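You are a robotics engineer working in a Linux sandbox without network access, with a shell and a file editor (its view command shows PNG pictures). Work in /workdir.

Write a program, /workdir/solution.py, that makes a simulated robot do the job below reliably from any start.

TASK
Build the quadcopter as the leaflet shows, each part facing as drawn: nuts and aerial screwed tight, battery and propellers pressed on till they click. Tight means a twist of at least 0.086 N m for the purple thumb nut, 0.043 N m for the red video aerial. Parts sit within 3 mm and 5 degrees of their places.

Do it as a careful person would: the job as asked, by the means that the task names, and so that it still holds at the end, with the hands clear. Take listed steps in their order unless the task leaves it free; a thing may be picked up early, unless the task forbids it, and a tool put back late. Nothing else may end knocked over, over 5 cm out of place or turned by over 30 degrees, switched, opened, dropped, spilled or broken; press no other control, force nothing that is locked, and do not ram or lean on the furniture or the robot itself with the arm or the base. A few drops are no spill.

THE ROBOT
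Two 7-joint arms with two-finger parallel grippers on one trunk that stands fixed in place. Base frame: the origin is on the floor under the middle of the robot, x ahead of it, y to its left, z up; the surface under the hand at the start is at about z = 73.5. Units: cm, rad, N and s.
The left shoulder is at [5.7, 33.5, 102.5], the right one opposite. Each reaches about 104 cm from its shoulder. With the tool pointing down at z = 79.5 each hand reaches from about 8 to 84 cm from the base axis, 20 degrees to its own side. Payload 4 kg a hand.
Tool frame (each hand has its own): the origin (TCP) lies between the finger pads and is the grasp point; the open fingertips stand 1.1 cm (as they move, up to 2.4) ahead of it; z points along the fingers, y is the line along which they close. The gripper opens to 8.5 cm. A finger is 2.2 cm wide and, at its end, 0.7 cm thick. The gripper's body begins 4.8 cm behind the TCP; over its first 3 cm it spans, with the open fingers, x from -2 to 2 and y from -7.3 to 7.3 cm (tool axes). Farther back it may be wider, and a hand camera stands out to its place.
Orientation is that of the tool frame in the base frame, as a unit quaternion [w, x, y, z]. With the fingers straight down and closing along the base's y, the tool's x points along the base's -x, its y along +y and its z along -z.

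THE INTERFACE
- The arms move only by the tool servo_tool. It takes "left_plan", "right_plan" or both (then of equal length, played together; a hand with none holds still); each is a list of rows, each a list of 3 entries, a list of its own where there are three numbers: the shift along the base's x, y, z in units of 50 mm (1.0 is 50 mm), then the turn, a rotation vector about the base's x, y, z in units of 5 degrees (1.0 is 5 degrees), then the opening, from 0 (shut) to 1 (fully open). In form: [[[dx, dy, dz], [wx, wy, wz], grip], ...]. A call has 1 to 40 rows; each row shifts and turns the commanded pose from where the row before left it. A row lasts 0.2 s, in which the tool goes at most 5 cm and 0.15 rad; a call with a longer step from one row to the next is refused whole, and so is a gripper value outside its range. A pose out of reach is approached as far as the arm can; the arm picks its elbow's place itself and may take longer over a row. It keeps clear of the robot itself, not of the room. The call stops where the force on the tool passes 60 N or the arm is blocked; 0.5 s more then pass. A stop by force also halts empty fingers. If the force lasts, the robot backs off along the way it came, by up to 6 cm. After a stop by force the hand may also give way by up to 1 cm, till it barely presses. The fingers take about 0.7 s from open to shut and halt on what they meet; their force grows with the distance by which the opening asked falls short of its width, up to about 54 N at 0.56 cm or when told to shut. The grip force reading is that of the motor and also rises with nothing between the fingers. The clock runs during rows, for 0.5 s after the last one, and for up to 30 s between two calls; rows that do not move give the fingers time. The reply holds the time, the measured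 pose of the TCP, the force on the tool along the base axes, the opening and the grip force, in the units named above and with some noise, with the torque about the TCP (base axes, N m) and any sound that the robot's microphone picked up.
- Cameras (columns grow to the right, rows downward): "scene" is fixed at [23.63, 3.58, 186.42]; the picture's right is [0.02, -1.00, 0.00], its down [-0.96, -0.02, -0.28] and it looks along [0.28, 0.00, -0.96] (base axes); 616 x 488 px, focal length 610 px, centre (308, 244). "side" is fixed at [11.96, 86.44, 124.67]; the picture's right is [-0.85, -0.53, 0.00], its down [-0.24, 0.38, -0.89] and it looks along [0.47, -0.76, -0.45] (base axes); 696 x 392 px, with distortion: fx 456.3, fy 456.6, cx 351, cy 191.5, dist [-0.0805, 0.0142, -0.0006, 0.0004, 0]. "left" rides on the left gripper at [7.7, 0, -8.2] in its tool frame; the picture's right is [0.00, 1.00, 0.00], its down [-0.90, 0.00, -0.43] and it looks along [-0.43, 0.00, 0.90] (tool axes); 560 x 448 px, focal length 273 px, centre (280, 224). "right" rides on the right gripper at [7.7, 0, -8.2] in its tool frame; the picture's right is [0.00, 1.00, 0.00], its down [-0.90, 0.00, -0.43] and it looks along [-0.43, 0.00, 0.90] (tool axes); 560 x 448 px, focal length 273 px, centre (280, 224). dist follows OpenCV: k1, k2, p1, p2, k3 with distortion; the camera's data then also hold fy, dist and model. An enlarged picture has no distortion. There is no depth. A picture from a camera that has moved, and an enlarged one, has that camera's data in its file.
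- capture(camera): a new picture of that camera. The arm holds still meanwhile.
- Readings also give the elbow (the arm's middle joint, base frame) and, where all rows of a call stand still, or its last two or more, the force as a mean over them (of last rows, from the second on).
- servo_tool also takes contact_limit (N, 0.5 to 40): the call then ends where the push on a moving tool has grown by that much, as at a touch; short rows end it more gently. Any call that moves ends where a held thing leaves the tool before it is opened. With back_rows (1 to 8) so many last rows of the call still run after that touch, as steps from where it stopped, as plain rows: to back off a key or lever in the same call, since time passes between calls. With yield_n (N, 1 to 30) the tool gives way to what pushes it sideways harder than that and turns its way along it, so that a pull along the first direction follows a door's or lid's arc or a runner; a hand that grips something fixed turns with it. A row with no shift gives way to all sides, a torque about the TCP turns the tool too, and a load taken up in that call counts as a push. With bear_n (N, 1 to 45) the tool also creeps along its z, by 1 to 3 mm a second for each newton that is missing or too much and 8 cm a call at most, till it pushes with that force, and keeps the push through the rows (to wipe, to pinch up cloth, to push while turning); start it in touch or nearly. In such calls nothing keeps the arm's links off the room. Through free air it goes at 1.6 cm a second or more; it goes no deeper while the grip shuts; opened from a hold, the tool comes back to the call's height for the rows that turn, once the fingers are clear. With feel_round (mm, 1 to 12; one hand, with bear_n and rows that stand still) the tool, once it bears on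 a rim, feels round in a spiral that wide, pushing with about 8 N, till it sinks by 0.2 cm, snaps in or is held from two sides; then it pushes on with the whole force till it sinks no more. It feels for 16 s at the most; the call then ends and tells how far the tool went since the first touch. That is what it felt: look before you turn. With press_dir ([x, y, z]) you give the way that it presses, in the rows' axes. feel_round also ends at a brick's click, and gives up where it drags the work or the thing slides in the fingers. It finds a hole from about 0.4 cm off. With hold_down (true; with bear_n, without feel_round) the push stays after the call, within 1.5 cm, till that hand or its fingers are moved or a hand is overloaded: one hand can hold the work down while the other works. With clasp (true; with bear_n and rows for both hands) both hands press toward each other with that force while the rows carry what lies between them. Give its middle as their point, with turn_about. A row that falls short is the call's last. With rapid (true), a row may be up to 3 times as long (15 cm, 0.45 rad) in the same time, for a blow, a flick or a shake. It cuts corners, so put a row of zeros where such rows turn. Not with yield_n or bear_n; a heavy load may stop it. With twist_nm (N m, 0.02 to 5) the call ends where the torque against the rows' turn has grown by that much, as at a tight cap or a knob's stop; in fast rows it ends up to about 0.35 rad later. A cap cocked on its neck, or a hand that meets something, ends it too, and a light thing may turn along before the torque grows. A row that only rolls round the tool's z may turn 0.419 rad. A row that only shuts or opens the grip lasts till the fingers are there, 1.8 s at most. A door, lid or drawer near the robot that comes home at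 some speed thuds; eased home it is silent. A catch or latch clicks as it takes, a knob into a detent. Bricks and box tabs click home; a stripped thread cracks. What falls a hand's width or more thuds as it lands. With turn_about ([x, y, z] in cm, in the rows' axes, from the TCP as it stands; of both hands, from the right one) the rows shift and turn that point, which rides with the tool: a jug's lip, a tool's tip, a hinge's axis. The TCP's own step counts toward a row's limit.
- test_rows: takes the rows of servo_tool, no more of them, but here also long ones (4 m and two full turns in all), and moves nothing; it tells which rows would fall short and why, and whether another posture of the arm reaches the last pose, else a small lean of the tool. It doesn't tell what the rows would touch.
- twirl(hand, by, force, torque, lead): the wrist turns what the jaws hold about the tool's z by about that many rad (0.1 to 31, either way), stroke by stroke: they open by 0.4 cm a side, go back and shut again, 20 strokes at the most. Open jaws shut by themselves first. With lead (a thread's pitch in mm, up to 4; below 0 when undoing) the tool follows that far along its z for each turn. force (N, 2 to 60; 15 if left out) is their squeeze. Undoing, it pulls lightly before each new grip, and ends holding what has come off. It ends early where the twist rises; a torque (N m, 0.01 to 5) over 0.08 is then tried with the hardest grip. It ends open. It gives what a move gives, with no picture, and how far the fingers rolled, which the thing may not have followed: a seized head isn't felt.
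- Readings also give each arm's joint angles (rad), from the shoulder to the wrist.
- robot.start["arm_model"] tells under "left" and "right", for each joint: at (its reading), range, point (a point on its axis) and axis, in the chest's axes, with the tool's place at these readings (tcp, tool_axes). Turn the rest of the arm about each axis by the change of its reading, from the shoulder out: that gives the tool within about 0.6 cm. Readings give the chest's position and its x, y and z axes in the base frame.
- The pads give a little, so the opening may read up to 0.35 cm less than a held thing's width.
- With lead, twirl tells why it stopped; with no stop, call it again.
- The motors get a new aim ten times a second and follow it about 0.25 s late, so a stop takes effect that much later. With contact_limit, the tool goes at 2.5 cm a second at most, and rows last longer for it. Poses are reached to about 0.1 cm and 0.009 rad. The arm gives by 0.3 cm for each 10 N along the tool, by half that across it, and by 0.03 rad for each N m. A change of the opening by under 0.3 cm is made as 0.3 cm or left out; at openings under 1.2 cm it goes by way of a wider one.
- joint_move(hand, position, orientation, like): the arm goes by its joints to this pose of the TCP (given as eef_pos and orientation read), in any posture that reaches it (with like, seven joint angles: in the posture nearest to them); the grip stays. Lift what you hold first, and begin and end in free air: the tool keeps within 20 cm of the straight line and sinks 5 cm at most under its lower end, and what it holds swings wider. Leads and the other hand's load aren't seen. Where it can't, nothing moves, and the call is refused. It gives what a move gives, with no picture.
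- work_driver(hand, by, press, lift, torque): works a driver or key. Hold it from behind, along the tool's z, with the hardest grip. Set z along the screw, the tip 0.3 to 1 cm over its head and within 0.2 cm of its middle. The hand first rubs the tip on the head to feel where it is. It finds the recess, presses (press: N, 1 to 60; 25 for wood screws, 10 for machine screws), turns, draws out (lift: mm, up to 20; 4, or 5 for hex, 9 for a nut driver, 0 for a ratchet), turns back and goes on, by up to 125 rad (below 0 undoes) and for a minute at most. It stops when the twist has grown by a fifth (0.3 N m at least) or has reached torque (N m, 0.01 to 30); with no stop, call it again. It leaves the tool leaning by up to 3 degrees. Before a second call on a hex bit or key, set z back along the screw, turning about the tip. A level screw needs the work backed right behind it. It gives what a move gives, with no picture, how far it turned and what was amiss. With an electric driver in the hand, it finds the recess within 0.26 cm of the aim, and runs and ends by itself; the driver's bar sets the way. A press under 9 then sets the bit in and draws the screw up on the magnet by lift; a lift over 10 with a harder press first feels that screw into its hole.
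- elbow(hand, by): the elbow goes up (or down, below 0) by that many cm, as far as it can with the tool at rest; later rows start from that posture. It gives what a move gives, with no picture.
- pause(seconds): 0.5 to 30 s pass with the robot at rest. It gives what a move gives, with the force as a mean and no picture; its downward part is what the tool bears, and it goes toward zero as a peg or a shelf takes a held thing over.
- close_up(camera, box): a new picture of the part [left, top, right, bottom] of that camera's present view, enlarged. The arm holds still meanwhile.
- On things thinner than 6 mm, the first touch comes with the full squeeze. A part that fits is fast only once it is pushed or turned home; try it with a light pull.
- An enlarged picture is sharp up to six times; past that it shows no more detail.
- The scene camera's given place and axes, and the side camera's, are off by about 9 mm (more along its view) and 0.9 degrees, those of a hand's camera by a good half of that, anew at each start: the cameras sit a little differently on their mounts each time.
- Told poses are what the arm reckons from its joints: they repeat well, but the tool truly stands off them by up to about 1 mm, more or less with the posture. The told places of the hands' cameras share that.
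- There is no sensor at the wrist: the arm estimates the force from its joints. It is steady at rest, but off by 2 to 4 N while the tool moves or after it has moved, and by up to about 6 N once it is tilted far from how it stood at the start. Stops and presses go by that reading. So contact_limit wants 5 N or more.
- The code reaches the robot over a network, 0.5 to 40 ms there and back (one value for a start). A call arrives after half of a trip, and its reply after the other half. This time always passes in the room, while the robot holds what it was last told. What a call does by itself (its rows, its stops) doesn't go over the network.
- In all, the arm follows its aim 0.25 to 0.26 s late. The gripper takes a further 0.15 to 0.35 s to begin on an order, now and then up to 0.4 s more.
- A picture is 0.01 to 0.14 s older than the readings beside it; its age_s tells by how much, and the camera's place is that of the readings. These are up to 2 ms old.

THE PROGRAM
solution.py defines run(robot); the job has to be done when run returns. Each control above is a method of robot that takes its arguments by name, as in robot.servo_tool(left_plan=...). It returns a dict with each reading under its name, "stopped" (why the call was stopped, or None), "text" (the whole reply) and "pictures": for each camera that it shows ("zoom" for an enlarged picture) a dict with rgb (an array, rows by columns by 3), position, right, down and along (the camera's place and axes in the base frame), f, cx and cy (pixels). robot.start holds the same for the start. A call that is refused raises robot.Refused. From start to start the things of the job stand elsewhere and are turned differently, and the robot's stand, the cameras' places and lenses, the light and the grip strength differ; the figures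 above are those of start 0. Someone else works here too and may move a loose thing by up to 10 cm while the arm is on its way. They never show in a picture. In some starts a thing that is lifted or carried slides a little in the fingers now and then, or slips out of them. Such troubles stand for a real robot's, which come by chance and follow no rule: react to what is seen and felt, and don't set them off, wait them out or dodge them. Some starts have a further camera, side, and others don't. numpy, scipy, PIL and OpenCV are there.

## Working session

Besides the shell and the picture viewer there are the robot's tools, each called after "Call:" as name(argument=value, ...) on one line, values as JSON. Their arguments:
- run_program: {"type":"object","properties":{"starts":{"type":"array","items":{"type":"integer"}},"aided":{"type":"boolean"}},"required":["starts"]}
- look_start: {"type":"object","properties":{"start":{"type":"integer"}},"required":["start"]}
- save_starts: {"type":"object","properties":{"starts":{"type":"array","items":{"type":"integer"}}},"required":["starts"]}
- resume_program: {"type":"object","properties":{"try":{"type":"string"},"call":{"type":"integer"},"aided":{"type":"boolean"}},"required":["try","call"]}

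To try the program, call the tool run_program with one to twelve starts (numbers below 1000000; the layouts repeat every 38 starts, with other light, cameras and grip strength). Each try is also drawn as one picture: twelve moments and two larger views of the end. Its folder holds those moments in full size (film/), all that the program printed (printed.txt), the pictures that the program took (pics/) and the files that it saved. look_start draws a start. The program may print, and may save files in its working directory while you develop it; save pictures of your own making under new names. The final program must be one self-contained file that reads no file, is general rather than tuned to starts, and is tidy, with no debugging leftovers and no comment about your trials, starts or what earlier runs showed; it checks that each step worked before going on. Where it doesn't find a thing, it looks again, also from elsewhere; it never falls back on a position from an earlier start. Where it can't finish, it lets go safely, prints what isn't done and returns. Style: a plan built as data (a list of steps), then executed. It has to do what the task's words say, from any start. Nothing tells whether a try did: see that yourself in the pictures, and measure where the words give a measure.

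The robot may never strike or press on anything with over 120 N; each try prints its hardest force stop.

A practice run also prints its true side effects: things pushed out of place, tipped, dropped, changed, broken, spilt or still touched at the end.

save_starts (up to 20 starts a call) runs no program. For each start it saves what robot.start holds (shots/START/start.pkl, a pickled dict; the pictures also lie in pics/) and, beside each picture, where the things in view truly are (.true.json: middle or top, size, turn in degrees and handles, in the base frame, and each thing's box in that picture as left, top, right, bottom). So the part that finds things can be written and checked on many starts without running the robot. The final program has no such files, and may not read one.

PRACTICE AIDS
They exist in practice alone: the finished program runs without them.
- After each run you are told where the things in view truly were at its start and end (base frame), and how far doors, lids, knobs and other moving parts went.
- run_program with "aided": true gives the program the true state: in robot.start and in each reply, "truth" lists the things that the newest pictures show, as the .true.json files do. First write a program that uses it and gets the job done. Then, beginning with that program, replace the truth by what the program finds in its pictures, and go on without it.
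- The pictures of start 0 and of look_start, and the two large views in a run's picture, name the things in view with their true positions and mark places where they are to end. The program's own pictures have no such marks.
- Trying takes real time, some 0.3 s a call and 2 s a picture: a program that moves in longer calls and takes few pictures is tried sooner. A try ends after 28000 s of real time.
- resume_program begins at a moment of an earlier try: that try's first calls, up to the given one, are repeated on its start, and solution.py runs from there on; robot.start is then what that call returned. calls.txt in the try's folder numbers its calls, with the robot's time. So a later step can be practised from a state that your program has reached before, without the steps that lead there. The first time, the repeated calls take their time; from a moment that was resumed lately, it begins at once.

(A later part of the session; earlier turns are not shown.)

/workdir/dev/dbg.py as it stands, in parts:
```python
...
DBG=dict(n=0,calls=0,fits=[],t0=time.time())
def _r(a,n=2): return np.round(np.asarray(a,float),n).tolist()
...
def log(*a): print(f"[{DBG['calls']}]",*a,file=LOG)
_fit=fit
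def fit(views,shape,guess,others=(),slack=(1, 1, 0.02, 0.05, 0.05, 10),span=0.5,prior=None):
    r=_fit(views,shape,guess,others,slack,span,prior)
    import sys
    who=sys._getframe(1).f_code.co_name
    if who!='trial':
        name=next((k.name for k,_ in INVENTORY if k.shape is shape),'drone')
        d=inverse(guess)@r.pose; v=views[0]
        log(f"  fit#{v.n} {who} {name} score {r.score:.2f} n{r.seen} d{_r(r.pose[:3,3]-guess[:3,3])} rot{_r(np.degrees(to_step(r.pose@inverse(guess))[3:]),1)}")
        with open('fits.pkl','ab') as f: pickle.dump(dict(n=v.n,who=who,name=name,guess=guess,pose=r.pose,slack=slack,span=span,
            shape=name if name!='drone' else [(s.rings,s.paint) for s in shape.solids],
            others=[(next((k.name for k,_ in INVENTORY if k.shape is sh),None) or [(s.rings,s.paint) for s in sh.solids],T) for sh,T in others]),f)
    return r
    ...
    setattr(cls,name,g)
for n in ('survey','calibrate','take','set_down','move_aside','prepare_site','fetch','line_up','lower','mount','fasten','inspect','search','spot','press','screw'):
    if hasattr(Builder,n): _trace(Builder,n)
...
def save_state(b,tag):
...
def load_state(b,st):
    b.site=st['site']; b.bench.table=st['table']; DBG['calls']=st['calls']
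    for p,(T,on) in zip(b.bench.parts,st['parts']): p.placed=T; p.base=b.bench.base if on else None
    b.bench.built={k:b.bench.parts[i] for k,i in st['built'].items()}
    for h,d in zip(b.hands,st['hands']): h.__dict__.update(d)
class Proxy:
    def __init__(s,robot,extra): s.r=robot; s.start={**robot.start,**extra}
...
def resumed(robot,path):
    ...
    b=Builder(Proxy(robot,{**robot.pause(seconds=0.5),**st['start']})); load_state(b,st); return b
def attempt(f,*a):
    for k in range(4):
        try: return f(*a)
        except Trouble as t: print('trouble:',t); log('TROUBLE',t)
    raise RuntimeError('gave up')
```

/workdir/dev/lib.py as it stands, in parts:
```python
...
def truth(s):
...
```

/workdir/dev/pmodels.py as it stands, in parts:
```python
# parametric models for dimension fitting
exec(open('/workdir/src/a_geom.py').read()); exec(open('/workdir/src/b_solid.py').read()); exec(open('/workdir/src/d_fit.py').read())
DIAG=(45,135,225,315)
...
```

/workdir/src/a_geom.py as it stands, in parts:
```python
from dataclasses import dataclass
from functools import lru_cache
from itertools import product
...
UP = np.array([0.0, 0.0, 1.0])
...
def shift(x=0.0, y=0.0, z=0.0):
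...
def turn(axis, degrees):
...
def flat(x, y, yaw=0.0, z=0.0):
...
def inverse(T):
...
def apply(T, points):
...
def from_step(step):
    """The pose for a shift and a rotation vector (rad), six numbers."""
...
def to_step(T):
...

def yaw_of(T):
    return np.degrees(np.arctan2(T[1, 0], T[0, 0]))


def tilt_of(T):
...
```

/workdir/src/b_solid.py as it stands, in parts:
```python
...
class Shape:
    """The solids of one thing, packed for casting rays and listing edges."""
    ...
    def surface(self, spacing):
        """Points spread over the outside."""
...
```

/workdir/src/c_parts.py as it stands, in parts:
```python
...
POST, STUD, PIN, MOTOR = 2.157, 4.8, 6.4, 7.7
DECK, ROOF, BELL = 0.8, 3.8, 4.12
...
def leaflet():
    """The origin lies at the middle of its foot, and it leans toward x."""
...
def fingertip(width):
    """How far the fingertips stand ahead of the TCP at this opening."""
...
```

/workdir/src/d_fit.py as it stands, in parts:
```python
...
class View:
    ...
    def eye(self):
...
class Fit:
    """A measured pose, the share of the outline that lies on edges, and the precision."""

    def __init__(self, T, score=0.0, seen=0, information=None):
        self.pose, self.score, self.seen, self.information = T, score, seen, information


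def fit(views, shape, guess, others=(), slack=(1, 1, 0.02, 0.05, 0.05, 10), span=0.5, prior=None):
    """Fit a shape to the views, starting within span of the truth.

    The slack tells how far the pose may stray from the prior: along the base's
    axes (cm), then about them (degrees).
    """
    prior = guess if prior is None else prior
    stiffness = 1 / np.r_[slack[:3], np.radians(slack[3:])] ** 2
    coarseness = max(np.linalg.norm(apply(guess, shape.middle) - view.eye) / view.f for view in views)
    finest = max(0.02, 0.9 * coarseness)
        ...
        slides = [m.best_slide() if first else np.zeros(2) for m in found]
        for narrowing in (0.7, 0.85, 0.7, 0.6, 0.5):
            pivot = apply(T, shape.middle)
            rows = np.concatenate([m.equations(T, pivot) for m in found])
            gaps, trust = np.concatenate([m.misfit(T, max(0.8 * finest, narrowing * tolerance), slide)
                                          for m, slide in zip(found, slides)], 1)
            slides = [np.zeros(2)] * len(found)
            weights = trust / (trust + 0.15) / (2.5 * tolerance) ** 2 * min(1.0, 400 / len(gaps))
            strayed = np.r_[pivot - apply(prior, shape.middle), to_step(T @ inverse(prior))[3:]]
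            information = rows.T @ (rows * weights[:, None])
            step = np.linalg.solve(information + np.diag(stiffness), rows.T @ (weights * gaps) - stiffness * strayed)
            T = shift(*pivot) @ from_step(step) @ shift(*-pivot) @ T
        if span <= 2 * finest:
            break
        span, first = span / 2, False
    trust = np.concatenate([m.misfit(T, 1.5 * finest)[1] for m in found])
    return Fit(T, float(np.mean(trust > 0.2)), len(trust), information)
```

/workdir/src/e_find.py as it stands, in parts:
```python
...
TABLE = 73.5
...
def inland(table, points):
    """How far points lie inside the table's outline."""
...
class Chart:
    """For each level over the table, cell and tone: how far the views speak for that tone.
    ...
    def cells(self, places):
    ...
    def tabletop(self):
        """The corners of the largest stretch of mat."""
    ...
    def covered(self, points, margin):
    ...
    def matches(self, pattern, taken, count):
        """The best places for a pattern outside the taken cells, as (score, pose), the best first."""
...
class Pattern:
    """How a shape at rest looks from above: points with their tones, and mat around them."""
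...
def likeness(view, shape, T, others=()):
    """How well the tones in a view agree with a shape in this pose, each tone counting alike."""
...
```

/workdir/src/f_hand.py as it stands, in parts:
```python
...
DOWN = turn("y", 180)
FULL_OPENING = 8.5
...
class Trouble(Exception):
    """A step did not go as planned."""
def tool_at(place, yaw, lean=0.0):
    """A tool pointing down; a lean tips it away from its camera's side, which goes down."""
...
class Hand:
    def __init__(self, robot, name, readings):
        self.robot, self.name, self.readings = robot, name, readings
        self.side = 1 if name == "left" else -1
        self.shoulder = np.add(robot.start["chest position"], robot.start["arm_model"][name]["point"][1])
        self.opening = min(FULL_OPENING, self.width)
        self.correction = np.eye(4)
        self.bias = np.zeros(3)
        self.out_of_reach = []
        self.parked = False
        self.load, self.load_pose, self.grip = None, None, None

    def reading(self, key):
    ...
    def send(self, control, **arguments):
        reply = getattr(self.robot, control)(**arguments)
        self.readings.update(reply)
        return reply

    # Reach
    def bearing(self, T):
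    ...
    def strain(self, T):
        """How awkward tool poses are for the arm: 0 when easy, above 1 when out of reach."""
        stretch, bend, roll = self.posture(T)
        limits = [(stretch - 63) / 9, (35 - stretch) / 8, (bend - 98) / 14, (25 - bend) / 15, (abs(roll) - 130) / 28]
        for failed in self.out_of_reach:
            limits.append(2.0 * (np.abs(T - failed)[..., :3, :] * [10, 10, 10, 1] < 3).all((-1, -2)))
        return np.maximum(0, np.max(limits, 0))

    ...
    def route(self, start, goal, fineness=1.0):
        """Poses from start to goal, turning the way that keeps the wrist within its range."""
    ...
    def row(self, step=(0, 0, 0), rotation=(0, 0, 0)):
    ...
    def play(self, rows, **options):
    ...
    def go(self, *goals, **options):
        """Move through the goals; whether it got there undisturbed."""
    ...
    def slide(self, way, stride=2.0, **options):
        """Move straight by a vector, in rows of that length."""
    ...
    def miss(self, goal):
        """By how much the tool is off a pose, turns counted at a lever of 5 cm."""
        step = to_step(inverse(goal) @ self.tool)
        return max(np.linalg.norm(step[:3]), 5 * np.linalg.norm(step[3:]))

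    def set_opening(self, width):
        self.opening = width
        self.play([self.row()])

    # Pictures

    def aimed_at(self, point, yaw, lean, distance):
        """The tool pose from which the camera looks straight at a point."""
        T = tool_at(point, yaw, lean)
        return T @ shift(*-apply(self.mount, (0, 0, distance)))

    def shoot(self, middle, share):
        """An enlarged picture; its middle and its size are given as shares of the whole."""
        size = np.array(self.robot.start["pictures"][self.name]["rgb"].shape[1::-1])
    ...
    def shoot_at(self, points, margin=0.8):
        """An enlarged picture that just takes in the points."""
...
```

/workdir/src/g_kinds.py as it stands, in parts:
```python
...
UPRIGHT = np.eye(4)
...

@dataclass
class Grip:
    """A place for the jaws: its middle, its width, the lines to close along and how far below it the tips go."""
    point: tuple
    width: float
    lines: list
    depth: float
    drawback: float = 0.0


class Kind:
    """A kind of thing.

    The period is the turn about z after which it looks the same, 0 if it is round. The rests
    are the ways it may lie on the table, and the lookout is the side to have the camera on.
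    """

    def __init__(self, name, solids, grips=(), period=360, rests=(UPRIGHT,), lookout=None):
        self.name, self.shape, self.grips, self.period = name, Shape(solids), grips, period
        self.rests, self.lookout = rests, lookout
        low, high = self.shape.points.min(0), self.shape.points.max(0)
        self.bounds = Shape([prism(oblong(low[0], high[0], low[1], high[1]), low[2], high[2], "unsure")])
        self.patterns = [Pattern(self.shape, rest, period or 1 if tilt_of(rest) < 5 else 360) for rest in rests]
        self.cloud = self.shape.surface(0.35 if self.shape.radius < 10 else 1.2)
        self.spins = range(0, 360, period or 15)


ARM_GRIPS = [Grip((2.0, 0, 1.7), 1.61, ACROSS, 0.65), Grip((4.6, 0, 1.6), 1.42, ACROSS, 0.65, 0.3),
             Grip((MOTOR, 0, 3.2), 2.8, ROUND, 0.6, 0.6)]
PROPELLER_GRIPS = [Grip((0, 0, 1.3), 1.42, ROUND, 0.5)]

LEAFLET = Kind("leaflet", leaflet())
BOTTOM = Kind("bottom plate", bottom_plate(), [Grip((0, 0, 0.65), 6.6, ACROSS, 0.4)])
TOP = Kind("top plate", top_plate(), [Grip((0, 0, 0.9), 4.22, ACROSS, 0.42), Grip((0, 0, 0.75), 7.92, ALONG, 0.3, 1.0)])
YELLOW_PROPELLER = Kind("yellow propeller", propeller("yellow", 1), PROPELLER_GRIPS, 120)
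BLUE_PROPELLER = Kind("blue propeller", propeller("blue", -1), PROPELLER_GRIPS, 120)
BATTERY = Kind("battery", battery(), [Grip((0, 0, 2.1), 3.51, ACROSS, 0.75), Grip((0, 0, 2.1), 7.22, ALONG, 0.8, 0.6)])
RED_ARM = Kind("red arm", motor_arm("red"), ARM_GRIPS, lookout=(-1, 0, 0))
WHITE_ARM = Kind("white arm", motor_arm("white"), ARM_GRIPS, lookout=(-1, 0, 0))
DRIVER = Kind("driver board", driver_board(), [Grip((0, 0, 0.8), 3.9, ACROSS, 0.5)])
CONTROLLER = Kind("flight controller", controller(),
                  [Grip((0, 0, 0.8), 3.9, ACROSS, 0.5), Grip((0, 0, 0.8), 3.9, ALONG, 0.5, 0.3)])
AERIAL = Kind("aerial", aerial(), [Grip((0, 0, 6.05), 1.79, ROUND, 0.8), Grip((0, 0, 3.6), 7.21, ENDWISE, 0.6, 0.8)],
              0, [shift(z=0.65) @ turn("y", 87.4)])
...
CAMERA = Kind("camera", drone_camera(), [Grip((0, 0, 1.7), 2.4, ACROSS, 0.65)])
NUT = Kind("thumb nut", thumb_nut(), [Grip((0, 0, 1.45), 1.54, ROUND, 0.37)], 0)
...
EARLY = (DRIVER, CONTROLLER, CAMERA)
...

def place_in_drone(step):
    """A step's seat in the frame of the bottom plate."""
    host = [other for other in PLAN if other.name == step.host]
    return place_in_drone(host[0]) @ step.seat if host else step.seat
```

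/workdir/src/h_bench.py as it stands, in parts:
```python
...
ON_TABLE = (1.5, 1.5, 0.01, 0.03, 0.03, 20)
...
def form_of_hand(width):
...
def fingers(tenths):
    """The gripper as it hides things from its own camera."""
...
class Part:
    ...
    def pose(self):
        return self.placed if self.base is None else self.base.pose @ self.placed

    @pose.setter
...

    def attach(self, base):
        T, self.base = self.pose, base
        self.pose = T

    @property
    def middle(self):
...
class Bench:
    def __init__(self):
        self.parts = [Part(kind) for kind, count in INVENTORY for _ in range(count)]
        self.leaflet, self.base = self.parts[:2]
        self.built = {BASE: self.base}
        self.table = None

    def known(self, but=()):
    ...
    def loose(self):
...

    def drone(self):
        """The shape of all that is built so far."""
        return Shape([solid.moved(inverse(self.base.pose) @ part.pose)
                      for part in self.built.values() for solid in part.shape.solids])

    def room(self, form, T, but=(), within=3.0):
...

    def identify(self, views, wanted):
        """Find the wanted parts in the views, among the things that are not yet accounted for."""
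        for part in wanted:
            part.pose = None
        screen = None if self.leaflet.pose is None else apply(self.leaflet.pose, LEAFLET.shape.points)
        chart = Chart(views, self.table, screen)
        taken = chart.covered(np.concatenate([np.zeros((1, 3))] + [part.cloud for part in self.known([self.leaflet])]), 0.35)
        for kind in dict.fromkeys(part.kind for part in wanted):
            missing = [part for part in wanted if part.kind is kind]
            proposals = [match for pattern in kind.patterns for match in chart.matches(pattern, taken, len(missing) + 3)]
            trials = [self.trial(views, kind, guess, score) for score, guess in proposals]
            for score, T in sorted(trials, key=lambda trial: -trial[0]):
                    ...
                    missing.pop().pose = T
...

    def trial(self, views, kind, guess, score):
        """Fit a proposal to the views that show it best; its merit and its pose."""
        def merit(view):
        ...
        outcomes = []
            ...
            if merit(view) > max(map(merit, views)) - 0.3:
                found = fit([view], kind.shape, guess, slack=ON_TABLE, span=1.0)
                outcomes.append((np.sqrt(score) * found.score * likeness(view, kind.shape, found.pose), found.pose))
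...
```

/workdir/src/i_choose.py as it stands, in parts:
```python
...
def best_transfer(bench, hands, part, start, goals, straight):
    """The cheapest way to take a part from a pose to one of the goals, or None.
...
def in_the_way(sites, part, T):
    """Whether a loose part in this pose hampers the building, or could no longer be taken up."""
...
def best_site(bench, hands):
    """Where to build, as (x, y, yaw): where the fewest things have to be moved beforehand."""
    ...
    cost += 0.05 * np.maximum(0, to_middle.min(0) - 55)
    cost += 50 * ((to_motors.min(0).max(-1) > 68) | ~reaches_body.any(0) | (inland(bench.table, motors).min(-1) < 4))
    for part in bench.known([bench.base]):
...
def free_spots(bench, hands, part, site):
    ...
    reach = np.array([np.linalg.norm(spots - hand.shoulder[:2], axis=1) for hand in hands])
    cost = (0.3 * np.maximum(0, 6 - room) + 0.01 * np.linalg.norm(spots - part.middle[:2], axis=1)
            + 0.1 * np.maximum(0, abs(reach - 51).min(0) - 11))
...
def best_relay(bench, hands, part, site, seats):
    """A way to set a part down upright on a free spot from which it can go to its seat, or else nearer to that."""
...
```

```bash
cd /workdir; dev/snap.sh before_split >/dev/null 2>&1
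python3 - <<'EOF'
import re
def sub(f,a,b,cnt=1):
    s=open(f).read(); assert a in s,(f,a); open(f,'w').write(s.replace(a,b,cnt))
sub('src/a_geom.py','from functools import lru_cache','from functools import cached_property, lru_cache')
sub('src/a_geom.py','''def yaw_of(T):''','''def about(point, T):
    """The same motion, but about a point instead of the origin."""
    return shift(*point) @ T @ shift(*np.negative(point))


def yaw_of(T):''')
# fit
sub('src/d_fit.py','''    """A measured pose, the share of the outline that lies on edges, and the precision."""

    def __init__(self, T, score=0.0, seen=0, information=None):
        self.pose, self.score, self.seen, self.information = T, score, seen, information


def fit(views, shape, guess, others=(), slack=(1, 1, 0.02, 0.05, 0.05, 10), span=0.5, prior=None):
    """Fit a shape to the views, starting within span of the truth.

    The slack tells how far the pose may stray from the prior: along the base's
    axes (cm), then about them (degrees).
    """
    prior = guess if prior is None else prior
    stiffness = 1 / np.r_[slack[:3], np.radians(slack[3:])] ** 2
''','''    """A measured pose, and the share of its outline that lies on edges."""

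    def __init__(self, T, score=0.0, seen=0):
        self.pose, self.score, self.seen = T, score, seen


def fit(views, shape, guess, others, slack, span, frame=np.eye(4)):
    """Fit a shape to the views, starting within span of the truth.

    The slack tells how far the pose may stray from the guess: along the frame's
    axes (cm), then about them (degrees).
    """
    axes = np.kron(np.eye(2), frame[:3, :3])
    stiffness = axes / np.r_[slack[:3], np.radians(slack[3:])] ** 2 @ axes.T
''')
sub('src/d_fit.py','''            strayed = np.r_[pivot - apply(prior, shape.middle), to_step(T @ inverse(prior))[3:]]
            information = rows.T @ (rows * weights[:, None])
            step = np.linalg.solve(information + np.diag(stiffness), rows.T @ (weights * gaps) - stiffness * strayed)
            T = shift(*pivot) @ from_step(step) @ shift(*-pivot) @ T
''','''            strayed = np.r_[pivot - apply(guess, shape.middle), to_step(T @ inverse(guess))[3:]]
            information = rows.T @ (rows * weights[:, None])
            step = np.linalg.solve(information + stiffness, rows.T @ (weights * gaps) - stiffness @ strayed)
            T = about(pivot, from_step(step)) @ T
''')
sub('src/d_fit.py','''    return Fit(T, float(np.mean(trust > 0.2)), len(trust), information)
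''','''    return Fit(T, float(np.mean(trust > 0.2)), len(trust))


def best_fit(view, shape, guesses, others, slack, span, frame=np.eye(4), enough=0.7):
    """The best fit from several guesses, which are tried only till one is good enough."""
    best = Fit(guesses[0])
    for guess in guesses:
        found = fit([view], shape, guess, others, slack, span, frame)
        best = found if found.score > best.score else best
        if best.score >= enough:
            break
    return best
''')
# hand
sub('src/f_hand.py','''        self.out_of_reach = []
        self.parked = False
        self.load, self.load_pose, self.grip = None, None, None
''','''        self.shunned = []
        self.parked = False
        self.clicked = False
        self.load, self.load_pose, self.grip, self.origin = None, None, None, None
''')
sub('src/f_hand.py','''        self.readings.update(reply)
''','''        self.readings.update(reply)
        self.clicked |= any(sound in str(reply.get("heard")) for sound in ("snap", "click"))
''')
sub('src/f_hand.py','''        for failed in self.out_of_reach:
            limits.append(2.0 * (np.abs(T - failed)[..., :3, :] * [10, 10, 10, 1] < 3).all((-1, -2)))
''','''        for failed, strain in self.shunned:
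            limits.append(strain * (np.abs(T - failed)[..., :3, :] * [10, 10, 10, 1] < 3).all((-1, -2)))
''')
sub('src/f_hand.py','''    # Pictures
''','''    def bear(self, force, rows=5):
        """Push along the tool's axis; a force of 1 eases off again."""
        self.play([self.row()] * rows, bear_n=force)

    # Pictures
''')
# kinds
sub('src/g_kinds.py','''        self.patterns = [Pattern(self.shape, rest, period or 1 if tilt_of(rest) < 5 else 360) for rest in rests]
        self.cloud = self.shape.surface(0.35 if self.shape.radius < 10 else 1.2)
        self.spins = range(0, 360, period or 15)
''','''        self.spins = range(0, 360, period or 15)

    @cached_property
    def patterns(self):
        return [Pattern(self.shape, rest, self.period or 1 if tilt_of(rest) < 5 else 360) for rest in self.rests]

    @cached_property
    def cloud(self):
        return self.shape.surface(0.35 if self.shape.radius < 20 else 1.2)
''')
s=open('src/g_kinds.py').read()
a=s.index('@dataclass\nclass Step'); b=s.index('def place_in_drone')
s=s[:a]+'''@dataclass
class Step:
    """A part goes onto its seat, a pose on the host.

    It is free from lead cm above the seat, and slides down to stop cm above it. From there it
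    is screwed or pressed home; a screw is tightened by so many degrees once it is snug.
    """
    name: str
    kind: Kind
    host: str
    seat: np.ndarray
    lead: float
    stop: float = 0.0
    fastening: str = "none"
    tightening: float = 0.0


BASE = "bottom plate"
QUARTERS = {"front left": 45, "front right": -45, "rear left": 135, "rear right": -135}
PLAN = [
    Step("driver board", DRIVER, BASE, shift(z=0.91), 2.5),
    Step("flight controller", CONTROLLER, BASE, shift(z=1.86), 1.55),
    Step("camera", CAMERA, BASE, shift(6.4, 0, 0.89), 0.75),
    *[Step(f"{quarter} arm", RED_ARM if "front" in quarter else WHITE_ARM, BASE,
           turn("z", angle) @ shift(STUD, 0, 0.04), 4.55) for quarter, angle in QUARTERS.items()],
    Step("top plate", TOP, BASE, shift(z=ROOF + 0.04), 1.55),
    *[Step(f"{quarter} nut", NUT, BASE, turn("z", angle) @ shift(STUD, 0, ROOF + 0.33), 1.25, 0.41, "screw", 45)
      for quarter, angle in QUARTERS.items()],
    Step("aerial", AERIAL, "top plate", shift(-6.4, 0, 0.48), 0.75, 0.3, "screw", 25),
    Step("battery", BATTERY, "top plate", shift(z=0.39), 0.9, 0.13, "press"),
    *[Step(f"{quarter} propeller", BLUE_PROPELLER if quarter in ("front left", "rear right") else YELLOW_PROPELLER,
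           f"{quarter} arm", shift(MOTOR, 0, BELL + 0.05), 0.8, 0.17, "press") for quarter in QUARTERS],
]


'''+s[b:]
open('src/g_kinds.py','w').write(s)
# bench
sub('src/h_bench.py','''        return self.placed if self.base is None else self.base.pose @ self.placed
''','''        if self.base is None:
            return self.placed
        return None if self.base.pose is None else self.base.pose @ self.placed
''')
sub('src/h_bench.py','''    def attach(self, base):
        T, self.base = self.pose, base
        self.pose = T

''','')
sub('src/h_bench.py','''        self.built = {BASE: self.base}
''','''        self.built = {BASE: self.base}
        self.drone = BOTTOM
''')
sub('src/h_bench.py','''    def drone(self):
        """The shape of all that is built so far."""
        return Shape([solid.moved(inverse(self.base.pose) @ part.pose)
                      for part in self.built.values() for solid in part.shape.solids])
''','''    def attach(self, name, part):
        """Count a part as belonging to the drone from now on."""
        part.placed, part.base = inverse(self.base.pose) @ part.pose, self.base
        self.built[name] = part
        self.drone = Kind("drone", [*self.drone.shape.solids, *(solid.moved(part.placed) for solid in part.shape.solids)])

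    def looks_of(self, part):
        return self.drone if part is self.base else part.kind

    def missing(self):
        return [part for part in self.parts if part.base is None and part.pose is None]
''')
s=open('src/h_bench.py').read()
a=s.index('    def identify('); b=s.index('    def trial(')
s=s[:a]+'''    def confirm(self, views):
        """Measure the things anew where they were thought to be, and forget those that aren't there."""
        for part in [self.base, *self.loose()]:
            if part.pose is not None:
                merit, T = self.trial(views, self.looks_of(part), part.pose, 1.0)
                part.pose = T if merit > 0.35 else None

    def identify(self, views, wanted):
        """Find the wanted parts in the views, among the things that are not yet accounted for."""
        for part in wanted:
            part.pose = None
        screen = None if self.leaflet.pose is None else apply(self.leaflet.pose, LEAFLET.shape.points)
        chart = Chart(views, self.table, screen)
        taken = chart.covered(np.concatenate([np.zeros((1, 3))] + [part.cloud for part in self.known([self.leaflet])]), 0.35)
        for kind in dict.fromkeys(map(self.looks_of, wanted)):
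            missing = [part for part in wanted if self.looks_of(part) is kind]
            proposals = [match for pattern in kind.patterns for match in chart.matches(pattern, taken, len(missing) + 3)]
            trials = [self.trial(views, kind, guess, score) for score, guess in proposals]
            for score, T in sorted(trials, key=lambda trial: -trial[0]):
                if missing and score > 0.25 and taken[chart.cells(apply(T, kind.cloud))].mean() < 0.55:
                    missing.pop().pose = T
                    taken |= chart.covered(apply(T, kind.cloud), 0.35)

'''+s[b:]
s=s.replace("fit([view], kind.shape, guess, slack=ON_TABLE, span=1.0)","fit([view], kind.shape, guess, (), ON_TABLE, 1.0)")
open('src/h_bench.py','w').write(s)
sub('src/i_choose.py','0.01 * np.linalg.norm(spots - part.middle[:2], axis=1)','0.03 * np.linalg.norm(spots - part.middle[:2], axis=1)')
sub('src/i_choose.py','(inland(bench.table, motors).min(-1) < 4))','(inland(bench.table, motors).min(-1) < 5))')
EOF
mv src/j_work.py bak/j_work_old.py
cat > src/j_move.py <<'EOF'
# ----------------------------------------------------------------------------
# Moving through free air.
# ----------------------------------------------------------------------------

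class Mover:
    def __init__(self, robot):
        readings = dict(robot.start)
        self.hands = [Hand(robot, name, readings) for name in ("left", "right")]
        self.bench = Bench()

    def park(self, hand):
        if not hand.parked:
            self.cross(hand, tool_at((38, 54 * hand.side, TABLE + 32), 90 * hand.side))
            hand.parked = True

    def travel(self, hand, goal):
        """Move to a pose in free air, with the other hand out of the way."""
        self.park(self.hands[hand is self.hands[0]])
        hand.parked = False
        self.cross(hand, goal)
        if hand.miss(goal) > 0.4:
            hand.go(goal)
        if hand.miss(goal) > 0.4:
            hand.shunned.append((goal, 2.0))
            raise Trouble(f"the {hand.name} hand fell short of its pose")

    def cross(self, hand, goal):
        """Move to a pose, passing over all that lies between."""
        start = hand.tool
        forms = [(form_of_hand(max(hand.width, hand.opening)), UPRIGHT)]
        if hand.load:
            forms.append((hand.load.kind.bounds, hand.load_pose))
        for floor in min(start[2, 3], goal[2, 3]) + np.array([0, 1.5, 3, 5, 8, 12, 17, 24]):
            over_start, over_goal = (shift(z=max(0, floor - T[2, 3])) @ T for T in (start, goal))
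            if all(apply(T @ held, form.points)[:, 2].min() > TABLE + 1.0
                   and self.bench.room(form, T @ held, [hand.load], 1.2) >= 1.2
                   for T in [over_start, *hand.route(over_start, over_goal, 0.5)] for form, held in forms):
                break
        arrived = hand.go(over_start, over_goal, goal)
        self.check_load(hand)
        if not arrived:
            raise Trouble(f"the {hand.name} hand was stopped on its way")

    def check_load(self, hand):
        if hand.load and hand.width < hand.grip.width - 0.45:
            part, hand.load = hand.load, None
            part.pose = hand.origin
            raise Trouble(f"the {part.kind.name} slipped out of the fingers")


EOF
cat > src/k_look.py <<'EOF'
# ----------------------------------------------------------------------------
# Looking, with the hands' cameras.
# ----------------------------------------------------------------------------

SURVEY_HEIGHT = TABLE + 38.5
CALIBRATION_VIEWS = [(-130, 0, 19), (-90, 22, 22), (-45, 0, 19), (45, 0, 19), (90, -10, 27), (130, 0, 19)]
OUTWARD, INWARD = [(55, 5, 90), (55, 30, 90)], [(55, 56, -90), (55, 30, -90)]
LENGTHWISE = [(42, 40, 0), (42, 12, 0), (64, 12, 0), (64, 40, 0), (52, 40, 180), (52, 12, 180)]
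FREE, HELD, SLID = (1, 1, 1, 4, 4, 8), (0.1, 0.1, 0.03, 1, 1, 1), (0.5, 0.05, 0.5, 1, 10, 2)
SLIDES = [from_step([x, 0, z, 0, np.radians(tip), 0]) for tip in (0, 10, -10, 22, -22)
          for x, z in ((0, 0), (0, 0.7), (0.6, 0), (-0.6, 0))]
SURE = 0.45


def apart(shape, A, B):
    """How far a shape's points lie apart, at most, between two poses."""
    return np.linalg.norm(apply(A, shape.points) - apply(B, shape.points), axis=1).max()


class Observer(Mover):
    def sweep(self, hand, stations):
        views = []
        hand.opening = FULL_OPENING
        for x, y, yaw in stations:
            self.travel(hand, tool_at((x, y * hand.side, SURVEY_HEIGHT), yaw * hand.side))
            views += [hand.shoot((middle, 0.45), 0.5) for middle in (0.25, 0.75)]
        return views

    def survey(self):
        """Look the table over from both sides, calibrating the cameras in between."""
        bench = self.bench
        for hand in self.hands:
            hand.go(shift(z=SURVEY_HEIGHT - hand.tool[2, 3]) @ hand.tool)
        outward = {hand: self.sweep(hand, OUTWARD) for hand in self.hands}
        views = sum(outward.values(), [])
        self.take_stock(views)
        for hand in self.hands[::-1]:
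            self.calibrate(hand)
            for view in outward[hand]:
                view.camera = view.told @ hand.correction
            views += self.sweep(hand, INWARD)
        self.take_stock(views)
        self.find_missing(views)

    def take_stock(self, views):
        bench = self.bench
        bench.table = Chart(views).tabletop()
        bench.identify(views, [bench.leaflet])
        bench.identify(views, bench.parts[1:])

    def review(self):
        """Look the table over again, since something is not as it was thought to be."""
        views = [view for hand in self.hands for view in self.sweep(hand, INWARD + OUTWARD)]
        self.bench.confirm(views)
        if self.bench.missing():
            self.bench.identify(views, self.bench.missing())
        self.find_missing(views)

    def find_missing(self, views):
        """Look from further sides for what the views did not show."""
        for hand in self.hands:
            if self.bench.missing():
                views = views + self.sweep(hand, LENGTHWISE)
                self.bench.identify(views, self.bench.missing())

    def calibrate(self, hand):
        """Look at one part from all round, and correct the camera's mount till the views agree."""
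        def tour(part):
            facing = hand.bearing(tool_at(part.middle, 0)) + 180
            return np.array([hand.aimed_at(part.middle, facing + roll, lean, distance)
                             for roll, lean, distance in CALIBRATION_VIEWS])

        def drawback(part):
            room = min(self.bench.room(form_of_hand(FULL_OPENING), T) for T in tour(part))
            return hand.strain(tour(part)).max() + (room < 3) + 0.3 * (part.shape.radius < 4) + 0.2 * (part.kind.period == 120)

        targets = [part for part in self.bench.known() if part.kind.grips and part.kind.period]
        for part in sorted(targets, key=drawback)[:4]:
            sightings = []
            for T in tour(part):
                self.travel(hand, T)
                view = hand.shoot_at(part.cloud, 1.5)
                around_it = self.surroundings(hand, view, part)
                found = fit([view], part.shape, part.pose, around_it, (2, 2, 0.3, 0.3, 0.3, 10), 2.0)
                found = fit([view], part.shape, found.pose, around_it, FREE, 0.4)
                if found.score > 0.5:
                    sightings.append((view, found.pose))
            if len(sightings) >= 5 and hand.calibrate(sightings, part.shape) < 0.07:
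                return
        raise Trouble(f"the {hand.name} camera could not be calibrated")

    def surroundings(self, hand, view, *but):
        """What else may show near some parts: the hand itself, its load and their neighbours."""
        scene = self.bench.scene(but[0].middle, but[0].shape.radius + 3, [*but, hand.load, self.bench.leaflet])
        scene.append((fingers(round(10 * hand.width)), view.tool))
        if hand.load and hand.load not in but:
            scene.append((hand.load.shape, view.tool @ hand.load_pose))
        return scene

    def spot(self, hand, part):
        """Measure a part that should lie about where it was last seen."""
        view = hand.shoot_at(part.cloud, 1.2)
        around_it = self.surroundings(hand, view, part)
        guesses = [part.pose @ turn("z", spin) for spin in ((0, 90, 180, 270) if part.kind is CONTROLLER else (0,))]
        fits = [fit([view], part.shape, guess, around_it, ON_TABLE, 0.8) for guess in guesses]
        merits = [found.score * likeness(view, part.shape, found.pose, around_it) for found in fits]
        if max(merits) < 0.3:
            raise Trouble(f"the {part.kind.name} is not where it was")
        part.pose = fits[np.argmax(merits)].pose

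    def measure_grasp(self, hand, part, grip):
        """Measure a part that the fingers have just shut on, which may have turned it; its pose in the hand."""
        view = hand.shoot_at(part.cloud, 0.8)
        point = apply(part.pose, grip.point)
        guesses = [about(point, turn("z", angle)) @ part.pose for angle in (0, 6, -6, 12, -12, 18, -18, 24, -24)]
        found = best_fit(view, part.shape, guesses, self.surroundings(hand, view, part), ON_TABLE, 0.4)
        return inverse(view.tool) @ found.pose if found.score > SURE else None

    def measure_load(self, hand, view):
        """Measure how the load sits in the fingers, where it may have slid."""
        part = hand.load
        part.pose = view.tool @ hand.load_pose
        around_it = self.surroundings(hand, view, part)
        found = fit([view], part.shape, part.pose, around_it, HELD, 0.3, view.tool)
        if found.score < 0.65 or apart(part.shape, part.pose, found.pose) > 0.15:
            pads = (0, 0, fingertip(hand.width) - 0.4)
            guesses = [view.tool @ about(pads, slide) @ hand.load_pose for slide in SLIDES]
            slid = best_fit(view, part.shape, guesses, around_it, SLID, 0.6, view.tool, max(0.7, found.score - 0.03))
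            found = slid if slid.score > found.score - 0.03 else found
        if found.score < SURE:
            raise Trouble(f"the {part.kind.name} could not be made out in the fingers")
        part.pose, hand.load_pose = found.pose, inverse(view.tool) @ found.pose

    def measure_drone(self, hand, view, span, *but):
        bench = self.bench
        point = hand.tool[:3, 3]
        guesses = [about(point, turn("z", angle)) @ bench.base.pose for angle in (0, -6, 6, -13, -21)]
        around_it = self.surroundings(hand, view, *bench.built.values())
        found = best_fit(view, bench.drone.shape, guesses, around_it, ON_TABLE, span, enough=0.6)
        if found.score < SURE:
            raise Trouble("the drone is not where it was")
        bench.base.pose = found.pose

    def measure_host(self, hand, view, host, span):
        """Measure the drone, and then the part of it that is to take another, as that has some play."""
        self.measure_drone(hand, view, span)
        if host is not self.bench.base:
            around_it = self.surroundings(hand, view, host)
            host.pose = fit([view], host.shape, host.pose, around_it, (0.1, 0.1, 0.01, 0.03, 0.03, 1), 0.2).pose


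EOF
cat > src/l_handle.py <<'EOF'
# ----------------------------------------------------------------------------
# Handling: taking parts up and setting them down.
# ----------------------------------------------------------------------------

class Handler(Observer):
    site = None

    def take(self, part, transfer):
        """Take up a part as planned; False if it lies so differently that it has to be planned anew."""
        hand, grip, planned = transfer.hand, transfer.grip, part.pose
        hand.opening = min(FULL_OPENING, grip.width + 2.5)
        self.travel(hand, part.pose @ transfer.hold @ shift(z=-4.5))
        self.spot(hand, part)
        if not part.kind.period:
            part.pose = part.pose @ turn("z", yaw_of(inverse(part.pose) @ planned))
        if apart(part.shape, planned, part.pose) > 0.8:
            return False
        tool, load_pose = part.pose @ transfer.hold, None
        hand.opening = transfer.opening
        hand.go(tool @ shift(z=-3.5), tool @ shift(z=-2.5))
        if hand.go(tool, contact_limit=8):
            hand.set_opening(0)
            if abs(hand.width + 0.1 - grip.width) < 0.35:
                load_pose = self.measure_grasp(hand, part, grip)
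        if load_pose is None:
            hand.shunned.append((tool, 0.9))
            hand.set_opening(max(transfer.opening, hand.width))
            hand.go(tool @ shift(z=-5))
            raise Trouble(f"the fingers did not get hold of the {part.kind.name}")
        part.pose = hand.tool @ load_pose
        hand.load, hand.grip, hand.load_pose, hand.origin = part, grip, load_pose, part.pose
        hand.slide(1.5 * UP)
        self.check_load(hand)
        return True

    def lower(self, hand, goal, force=8):
        """Lower the load toward a pose till it touches; how high above that pose it is then."""
        hand.go(shift(z=hand.tool[2, 3] - (goal @ inverse(hand.load_pose))[2, 3]) @ goal @ inverse(hand.load_pose))
        hand.slide(-(self.height_over(hand, goal) + 1.0) * UP, 0.2, contact_limit=force)
        self.check_load(hand)
        return self.height_over(hand, goal)

    def height_over(self, hand, goal):
        return (hand.tool @ hand.load_pose)[2, 3] - goal[2, 3]

    def release(self, hand):
        part, hand.load = hand.load, None
        part.pose = hand.tool @ hand.load_pose
        hand.set_opening(hand.grip.width + 0.7)
        hand.slide(-4.5 * hand.tool[:3, 2])

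    def set_down(self, hand, goal):
        part = hand.load
        self.travel(hand, shift(z=1.2) @ goal @ inverse(hand.load_pose))
        self.measure_load(hand, hand.shoot_at(apply(hand.tool @ hand.load_pose, part.shape.points)))
        hand.go(shift(z=0.8) @ goal @ inverse(hand.load_pose))
        if self.lower(hand, goal, 6) > 0.35:
            raise Trouble(f"the {part.kind.name} met something where it was to be set down")
        self.release(hand)
        part.pose = goal
        self.spot(hand, part)

    def let_go(self, hand):
        """Put back what the hand holds, and raise the hand."""
        if hand.load:
            hand.slide(1.5 * UP)
            self.travel(hand, shift(z=1.5) @ hand.origin @ inverse(hand.load_pose))
            self.lower(hand, hand.origin, 6)
            self.release(hand)
        if hand.tool[2, 3] < TABLE + 18:
            hand.slide((TABLE + 18 - hand.tool[2, 3]) * UP)

    def carry(self, part, choose):
        """Move a part as the choice has it, choosing anew if it is found elsewhere."""
        for _ in range(4):
            transfer = choose()
            if transfer is None:
                raise Trouble(f"there is no way to take the {part.kind.name}")
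            if self.take(part, transfer):
                return self.set_down(transfer.hand, transfer.goal)
        raise Trouble(f"the {part.kind.name} keeps moving")

    def move_aside(self, part):
        step = next(step for step in PLAN if step.kind is part.kind and step.name not in self.bench.built)
        seats = [flat(*self.site, TABLE) @ place_in_drone(step) @ turn("z", spin) for spin in part.kind.spins]
        self.carry(part, lambda: best_relay(self.bench, self.hands, part, self.site, seats))

    def prepare_site(self):
        bench = self.bench
        self.site = best_site(bench, self.hands)
        goal = flat(*self.site, TABLE)
        moved = apart(BOTTOM.shape, goal, bench.base.pose) > 0.5
        for part in bench.loose():
            if in_the_way(self.site, part, part.pose) and (moved or part.kind not in EARLY):
                self.move_aside(part)
        if moved:
            self.carry(bench.base, lambda: best_transfer(bench, self.hands, bench.base, bench.base.pose, [goal], False))


EOF
cat > src/m_build.py <<'EOF'
# ----------------------------------------------------------------------------
# Building: mounting one part after the other.
# ----------------------------------------------------------------------------

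SNUG, PITCH = 0.05, 0.7
NUDGES = [(0, 0), (0, 0), (0.12, 0), (-0.06, 0.1), (-0.06, -0.1)]


class Builder(Handler):
    def mount(self, step):
        transfer = self.fetch(step)
        hand, part, host = transfer.hand, transfer.hand.load, self.bench.built[step.host]
        seat_on_host = inverse(host.pose) @ transfer.goal
        hand.clicked = False
        self.insert(hand, step, seat_on_host)
        if step.fastening == "screw":
            self.screw(hand, step, seat_on_host)
        if step.fastening == "press":
            self.press(hand, step)
        self.release(hand)
        self.inspect(hand, step, part, seat_on_host)

    def seats(self, step):
        return [self.bench.built[step.host].pose @ step.seat @ turn("z", spin) for spin in step.kind.spins]

    def fetch(self, step):
        """Take up a part for a step, first setting it down elsewhere if it can't go straight to its seat."""
        bench = self.bench
        for _ in range(8):
            parts = [part for part in bench.loose() if part.kind is step.kind]
            if not parts or bench.base.pose is None:
                raise Trouble(f"the {BASE if parts else step.kind.name} was not found")
            options = [(best_transfer(bench, self.hands, part, part.pose, self.seats(step), True), part) for part in parts]
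            options = [option for option in options if option[0]]
            if not options:
                self.move_aside(parts[0])
                continue
            transfer, part = min(options, key=lambda option: option[0].cost)
            if self.take(part, transfer):
                return transfer
        raise Trouble(f"no {step.kind.name} could be taken up")

    def insert(self, hand, step, seat_on_host):
        """Lower the load over its pins, trying again a little aside if it lands on top of them."""
        host = self.bench.built[step.host]
        self.travel(hand, shift(z=step.lead + 1.0) @ host.pose @ seat_on_host @ inverse(hand.load_pose))
        for nudge in NUDGES:
            seat = self.line_up(hand, step, seat_on_host @ shift(*nudge))
            height = self.lower(hand, seat)
            if height < step.stop + 0.25:
                return
            hand.slide((step.lead + 0.6 - height) * UP)
        raise Trouble(f"the {step.name} does not go down onto its seat")

    def line_up(self, hand, step, seat_on_host):
        """Bring the load just over its seat, by pictures that show both."""
        part, host = hand.load, self.bench.built[step.host]
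        for attempt in range(4):
            view = hand.shoot_at(np.r_[host.cloud, apply(hand.tool @ hand.load_pose, part.shape.points)], 0.3)
            self.measure_load(hand, view)
            self.measure_host(hand, view, host, 0.3 if attempt else 1.0)
            seat = host.pose @ seat_on_host
            if not part.kind.period:
                seat = seat @ turn("z", yaw_of(inverse(seat) @ part.pose))
            off = inverse(seat) @ part.pose
            if attempt and np.linalg.norm(off[:2, 3]) < 0.07 and abs(yaw_of(off)) < 0.7:
                break
            hand.go(shift(z=step.lead + 0.35) @ seat @ inverse(hand.load_pose))
            self.check_load(hand)
        return seat

    def screw(self, hand, step, seat_on_host):
        """Twirl the load down till it is snug, then tighten it, pressing so that the drone does not turn along."""
        part, host = hand.load, self.bench.built[step.host]
        grip_height = hand.tool[2, 3] - (hand.tool @ hand.load_pose)[2, 3]
        for _ in range(7):
            reply = hand.send("twirl", hand=hand.name, by=13, force=15, torque=SNUG, lead=PITCH)
            hand.load, hand.opening = None, hand.width
            off = self.measure_seated(hand, part, host, seat_on_host, step.stop)
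            tools = np.array([tool_at(apply(part.pose, (0, 0, grip_height)), yaw_of(hand.tool @ DOWN) + back) for back in (0, 45, 90)])
            tool = tools[np.argmin(np.maximum(hand.strain(tools), hand.strain(tools @ turn("z", step.tightening))))]
            hand.go(tool)
            if reply["stopped"] and off[2, 3] < 0.15:
                break
        else:
            raise Trouble(f"the {step.name} does not screw down")
        hand.set_opening(0)
        hand.bear(15)
        hand.play([hand.row(rotation=-np.radians(step.tightening) / 8 * UP)] * 8, bear_n=15)
        hand.bear(1)
        hand.load, hand.load_pose = part, inverse(hand.tool) @ part.pose

    def press(self, hand, step):
        """Press the load down, harder and harder, till it clicks."""
        for force in (20, 33, 45, 45):
            if not hand.clicked:
                hand.bear(force)
        for _ in range(3):
            if not hand.clicked:
                hand.slide(-0.25 * UP)
        hand.bear(1, 8)
        if not hand.clicked:
            raise Trouble(f"the {step.name} does not click")

    def measure_seated(self, hand, part, host, seat_on_host, rise=0.0):
        """Measure a part that is on its seat or a little above; its pose as seen from the seat."""
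        part.pose = host.pose @ seat_on_host
        view = hand.shoot_at(np.r_[host.cloud, part.cloud], 0.3)
        self.measure_host(hand, view, host, 0.8)
        seat = part.pose = host.pose @ seat_on_host
        guesses = [shift(z=z) @ seat for z in np.arange(0, rise + 0.5, 0.25)]
        found = best_fit(view, part.shape, guesses, self.surroundings(hand, view, part), (0.08, 0.08, 0.4, 2, 2, 3), 0.4)
        if found.score < SURE:
            raise Trouble(f"the {part.kind.name} is not on its seat")
        part.pose = found.pose
        return inverse(seat) @ found.pose

    def inspect(self, hand, step, part, seat_on_host):
        host = self.bench.built[step.host]
        off = self.measure_seated(hand, part, host, seat_on_host)
        if np.linalg.norm(off[:3, 3]) > 0.25 or tilt_of(off) > 4 or (part.kind.period and abs(yaw_of(off)) > 4):
            raise Trouble(f"the {step.name} does not sit right")
        part.pose = host.pose @ seat_on_host
        self.bench.attach(step.name, part)

    def recover(self):
        for hand in self.hands:
            self.let_go(hand)
        self.review()


EOF
python3 - <<'EOF'
s=open('/workdir/dev/dbg.py').read()
s=s.replace("def fit(views,shape,guess,others=(),slack=(1, 1, 0.02, 0.05, 0.05, 10),span=0.5,prior=None):\n    r=_fit(views,shape,guess,others,slack,span,prior)","def fit(views,shape,guess,others,slack,span,frame=np.eye(4)):\n    r=_fit(views,shape,guess,others,slack,span,frame)")
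s=s.replace("    who=sys._getframe(1).f_code.co_name\n","    fr=sys._getframe(1)\n    while fr.f_code.co_name in ('best_fit','<listcomp>'): fr=fr.f_back\n    who=fr.f_code.co_name\n")
s=s.replace("for n in ('survey','calibrate','take','set_down','move_aside','prepare_site','fetch','line_up','lower','mount','fasten','inspect','search','spot','press','screw'):","for n in ('survey','review','calibrate','take','set_down','let_go','move_aside','prepare_site','fetch','line_up','lower','mount','inspect','search','spot','press','screw','measure_seated'):")
s=s.replace("        return r\n    setattr(cls,name,g)","        if name=='measure_seated': log('< seated',a[1].kind.name,_r(r[:3,3]),'tilt',_r(tilt_of(r),1),'yaw',_r(yaw_of(r),1))\n        if name in ('survey','review'): log('WORLD',*[f\"{p.kind.name}{_r([*p.middle[:2],yaw_of(p.pose)],1) if p.pose is not None else None}\" for p in self.bench.parts if p.base is None])\n        return r\n    setattr(cls,name,g)")
s=s.replace("    b.bench.built={k:b.bench.parts[i] for k,i in st['built'].items()}\n","    b.bench.built={k:b.bench.parts[i] for k,i in st['built'].items()}\n    b.bench.drone=Kind('drone',[s.moved(inverse(b.bench.base.pose)@p.pose) for p in b.bench.built.values() for s in p.shape.solids])\n")
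s=s.replace("""def attempt(f,*a):
    for k in range(4):
        try: return f(*a)
        except Trouble as t: print('trouble:',t); log('TROUBLE',t)
    raise RuntimeError('gave up')""","""def attempt(f,*a):
    for k in range(5):
        try:
            if k: f.__self__.recover()
            return f(*a)
        except Trouble as t: print('trouble:',DBG['calls'],t); log('TROUBLE',t)
    raise RuntimeError('gave up')""")
open('/workdir/dev/dbg.py','w').write(s)
EOF
cat > dev/x2.py <<'EOF'
def run(robot):
    b=resumed(robot,'/workdir/runs/013_start0/state_260.pkl')
    try:
        for step in PLAN[12:]+PLAN[8:9]:
            attempt(b.mount,step); save_state(b,step.name)
    except Exception: traceback.print_exc(limit=-2)
EOF
dev/build.sh dev/dbg.py dev/x2.py
```

```text
(no output)
```

Call:
resume_program(try="013_start0", call=260)

```text
start 0: the program ran to its end; ended at 1137 s after 393 calls; force stops 0; side effects: none; picture: runs/022_start0/film.png
truly, at the start (base frame, cm): drone bottom plate middle [61.5, -3.2, 76.2], turned -95.0 degrees; blue motor driver board middle [43.8, 8.5, 74.1], turned 43.0 degrees; purple flight controller middle [44.7, -13.0, 74.1], turned 179.0 degrees; small drone camera middle [43.8, -5.0, 74.8], turned -30.0 degrees; drone top plate middle [52.3, 39.5, 74.1], turned -50.0 degrees; red motor arm middle [56.1, 9.8, 76.0], turned -51.0 degrees; red motor arm middle [67.6, 8.4, 76.0], turned -177.0 degrees; white motor arm middle [79.9, 35.4, 76.0], turned 51.0 degrees; white motor arm middle [59.0, 22.4, 76.0], turned -5.0 degrees; purple thumb nut middle [39.8, 34.3, 74.4], turned -135.0 degrees; purple thumb nut middle [49.4, 26.7, 74.4], turned -142.0 degrees; purple thumb nut middle [67.6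, 52.0, 74.4], turned -59.0 degrees; purple thumb nut middle [46.1, 20.9, 74.4], turned -92.0 degrees; red video aerial middle [48.0, 46.7, 74.3], turned -57.0 degrees; grey flight battery middle [77.0, -5.1, 75.0], turned 29.0 degrees; yellow propeller middle [46.3, -26.8, 74.6], turned 5.0 degrees
truly, at the end (base frame, cm): drone bottom plate middle [56.5, -0.4, 76.2], turned -179.0 degrees; small drone camera middle [56.3, 6.4, 75.7], turned -179.0 degrees; drone top plate middle [56.5, -0.4, 78.1], turned -179.0 degrees; red motor arm middle [62.7, 6.1, 76.0], turned 49.0 degrees; red motor arm middle [49.8, 5.6, 76.0], turned 139.0 degrees; white motor arm middle [63.1, -6.8, 76.0], turned -43.0 degrees; white motor arm middle [50.3, -7.2, 76.0], turned -131.0 degrees; purple thumb nut middle [39.8, 34.3, 74.4], turned -135.0 degrees; purple thumb nut middle [52.4, 16.5, 74.4], turned -107.0 degrees; purple thumb nut middle [67.6, 52.0, 74.4], turned -59.0 degrees; purple thumb nut middle [53.0, 2.7, 79.0], turned 14.0 degrees; red video aerial middle [56.7, -7.0, 81.5], turned -13.0 degrees; grey flight battery middle [56.5, -0.6, 79.3], turned -179.0 degrees; yellow propeller middle [65.5, 7.2, 78.8], turned -71.0 degrees; blue propeller middle [66.7, -10.2, 78.8], turned -44.0 degrees; blue propeller middle [48.7, 8.4, 78.8], turned 19.0 degrees
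trouble: 397 the yellow propeller slipped out of the fingers
trouble: 485 the drone is not where it was
trouble: 545 the drone is not where it was
trouble: 586 the left hand fell short of its pose
trouble: 620 the left hand fell short of its pose
trouble: 653 the fingers did not get hold of the thumb nut
Traceback (most recent call last):
  File "solution.py", line 1855, in run
    attempt(b.mount,step); save_state(b,step.name)
    ~~~~~~~^^^^^^^^^^^^^^
  File "solution.py", line 1850, in attempt
    raise RuntimeError('gave up')
RuntimeError: gave up
```

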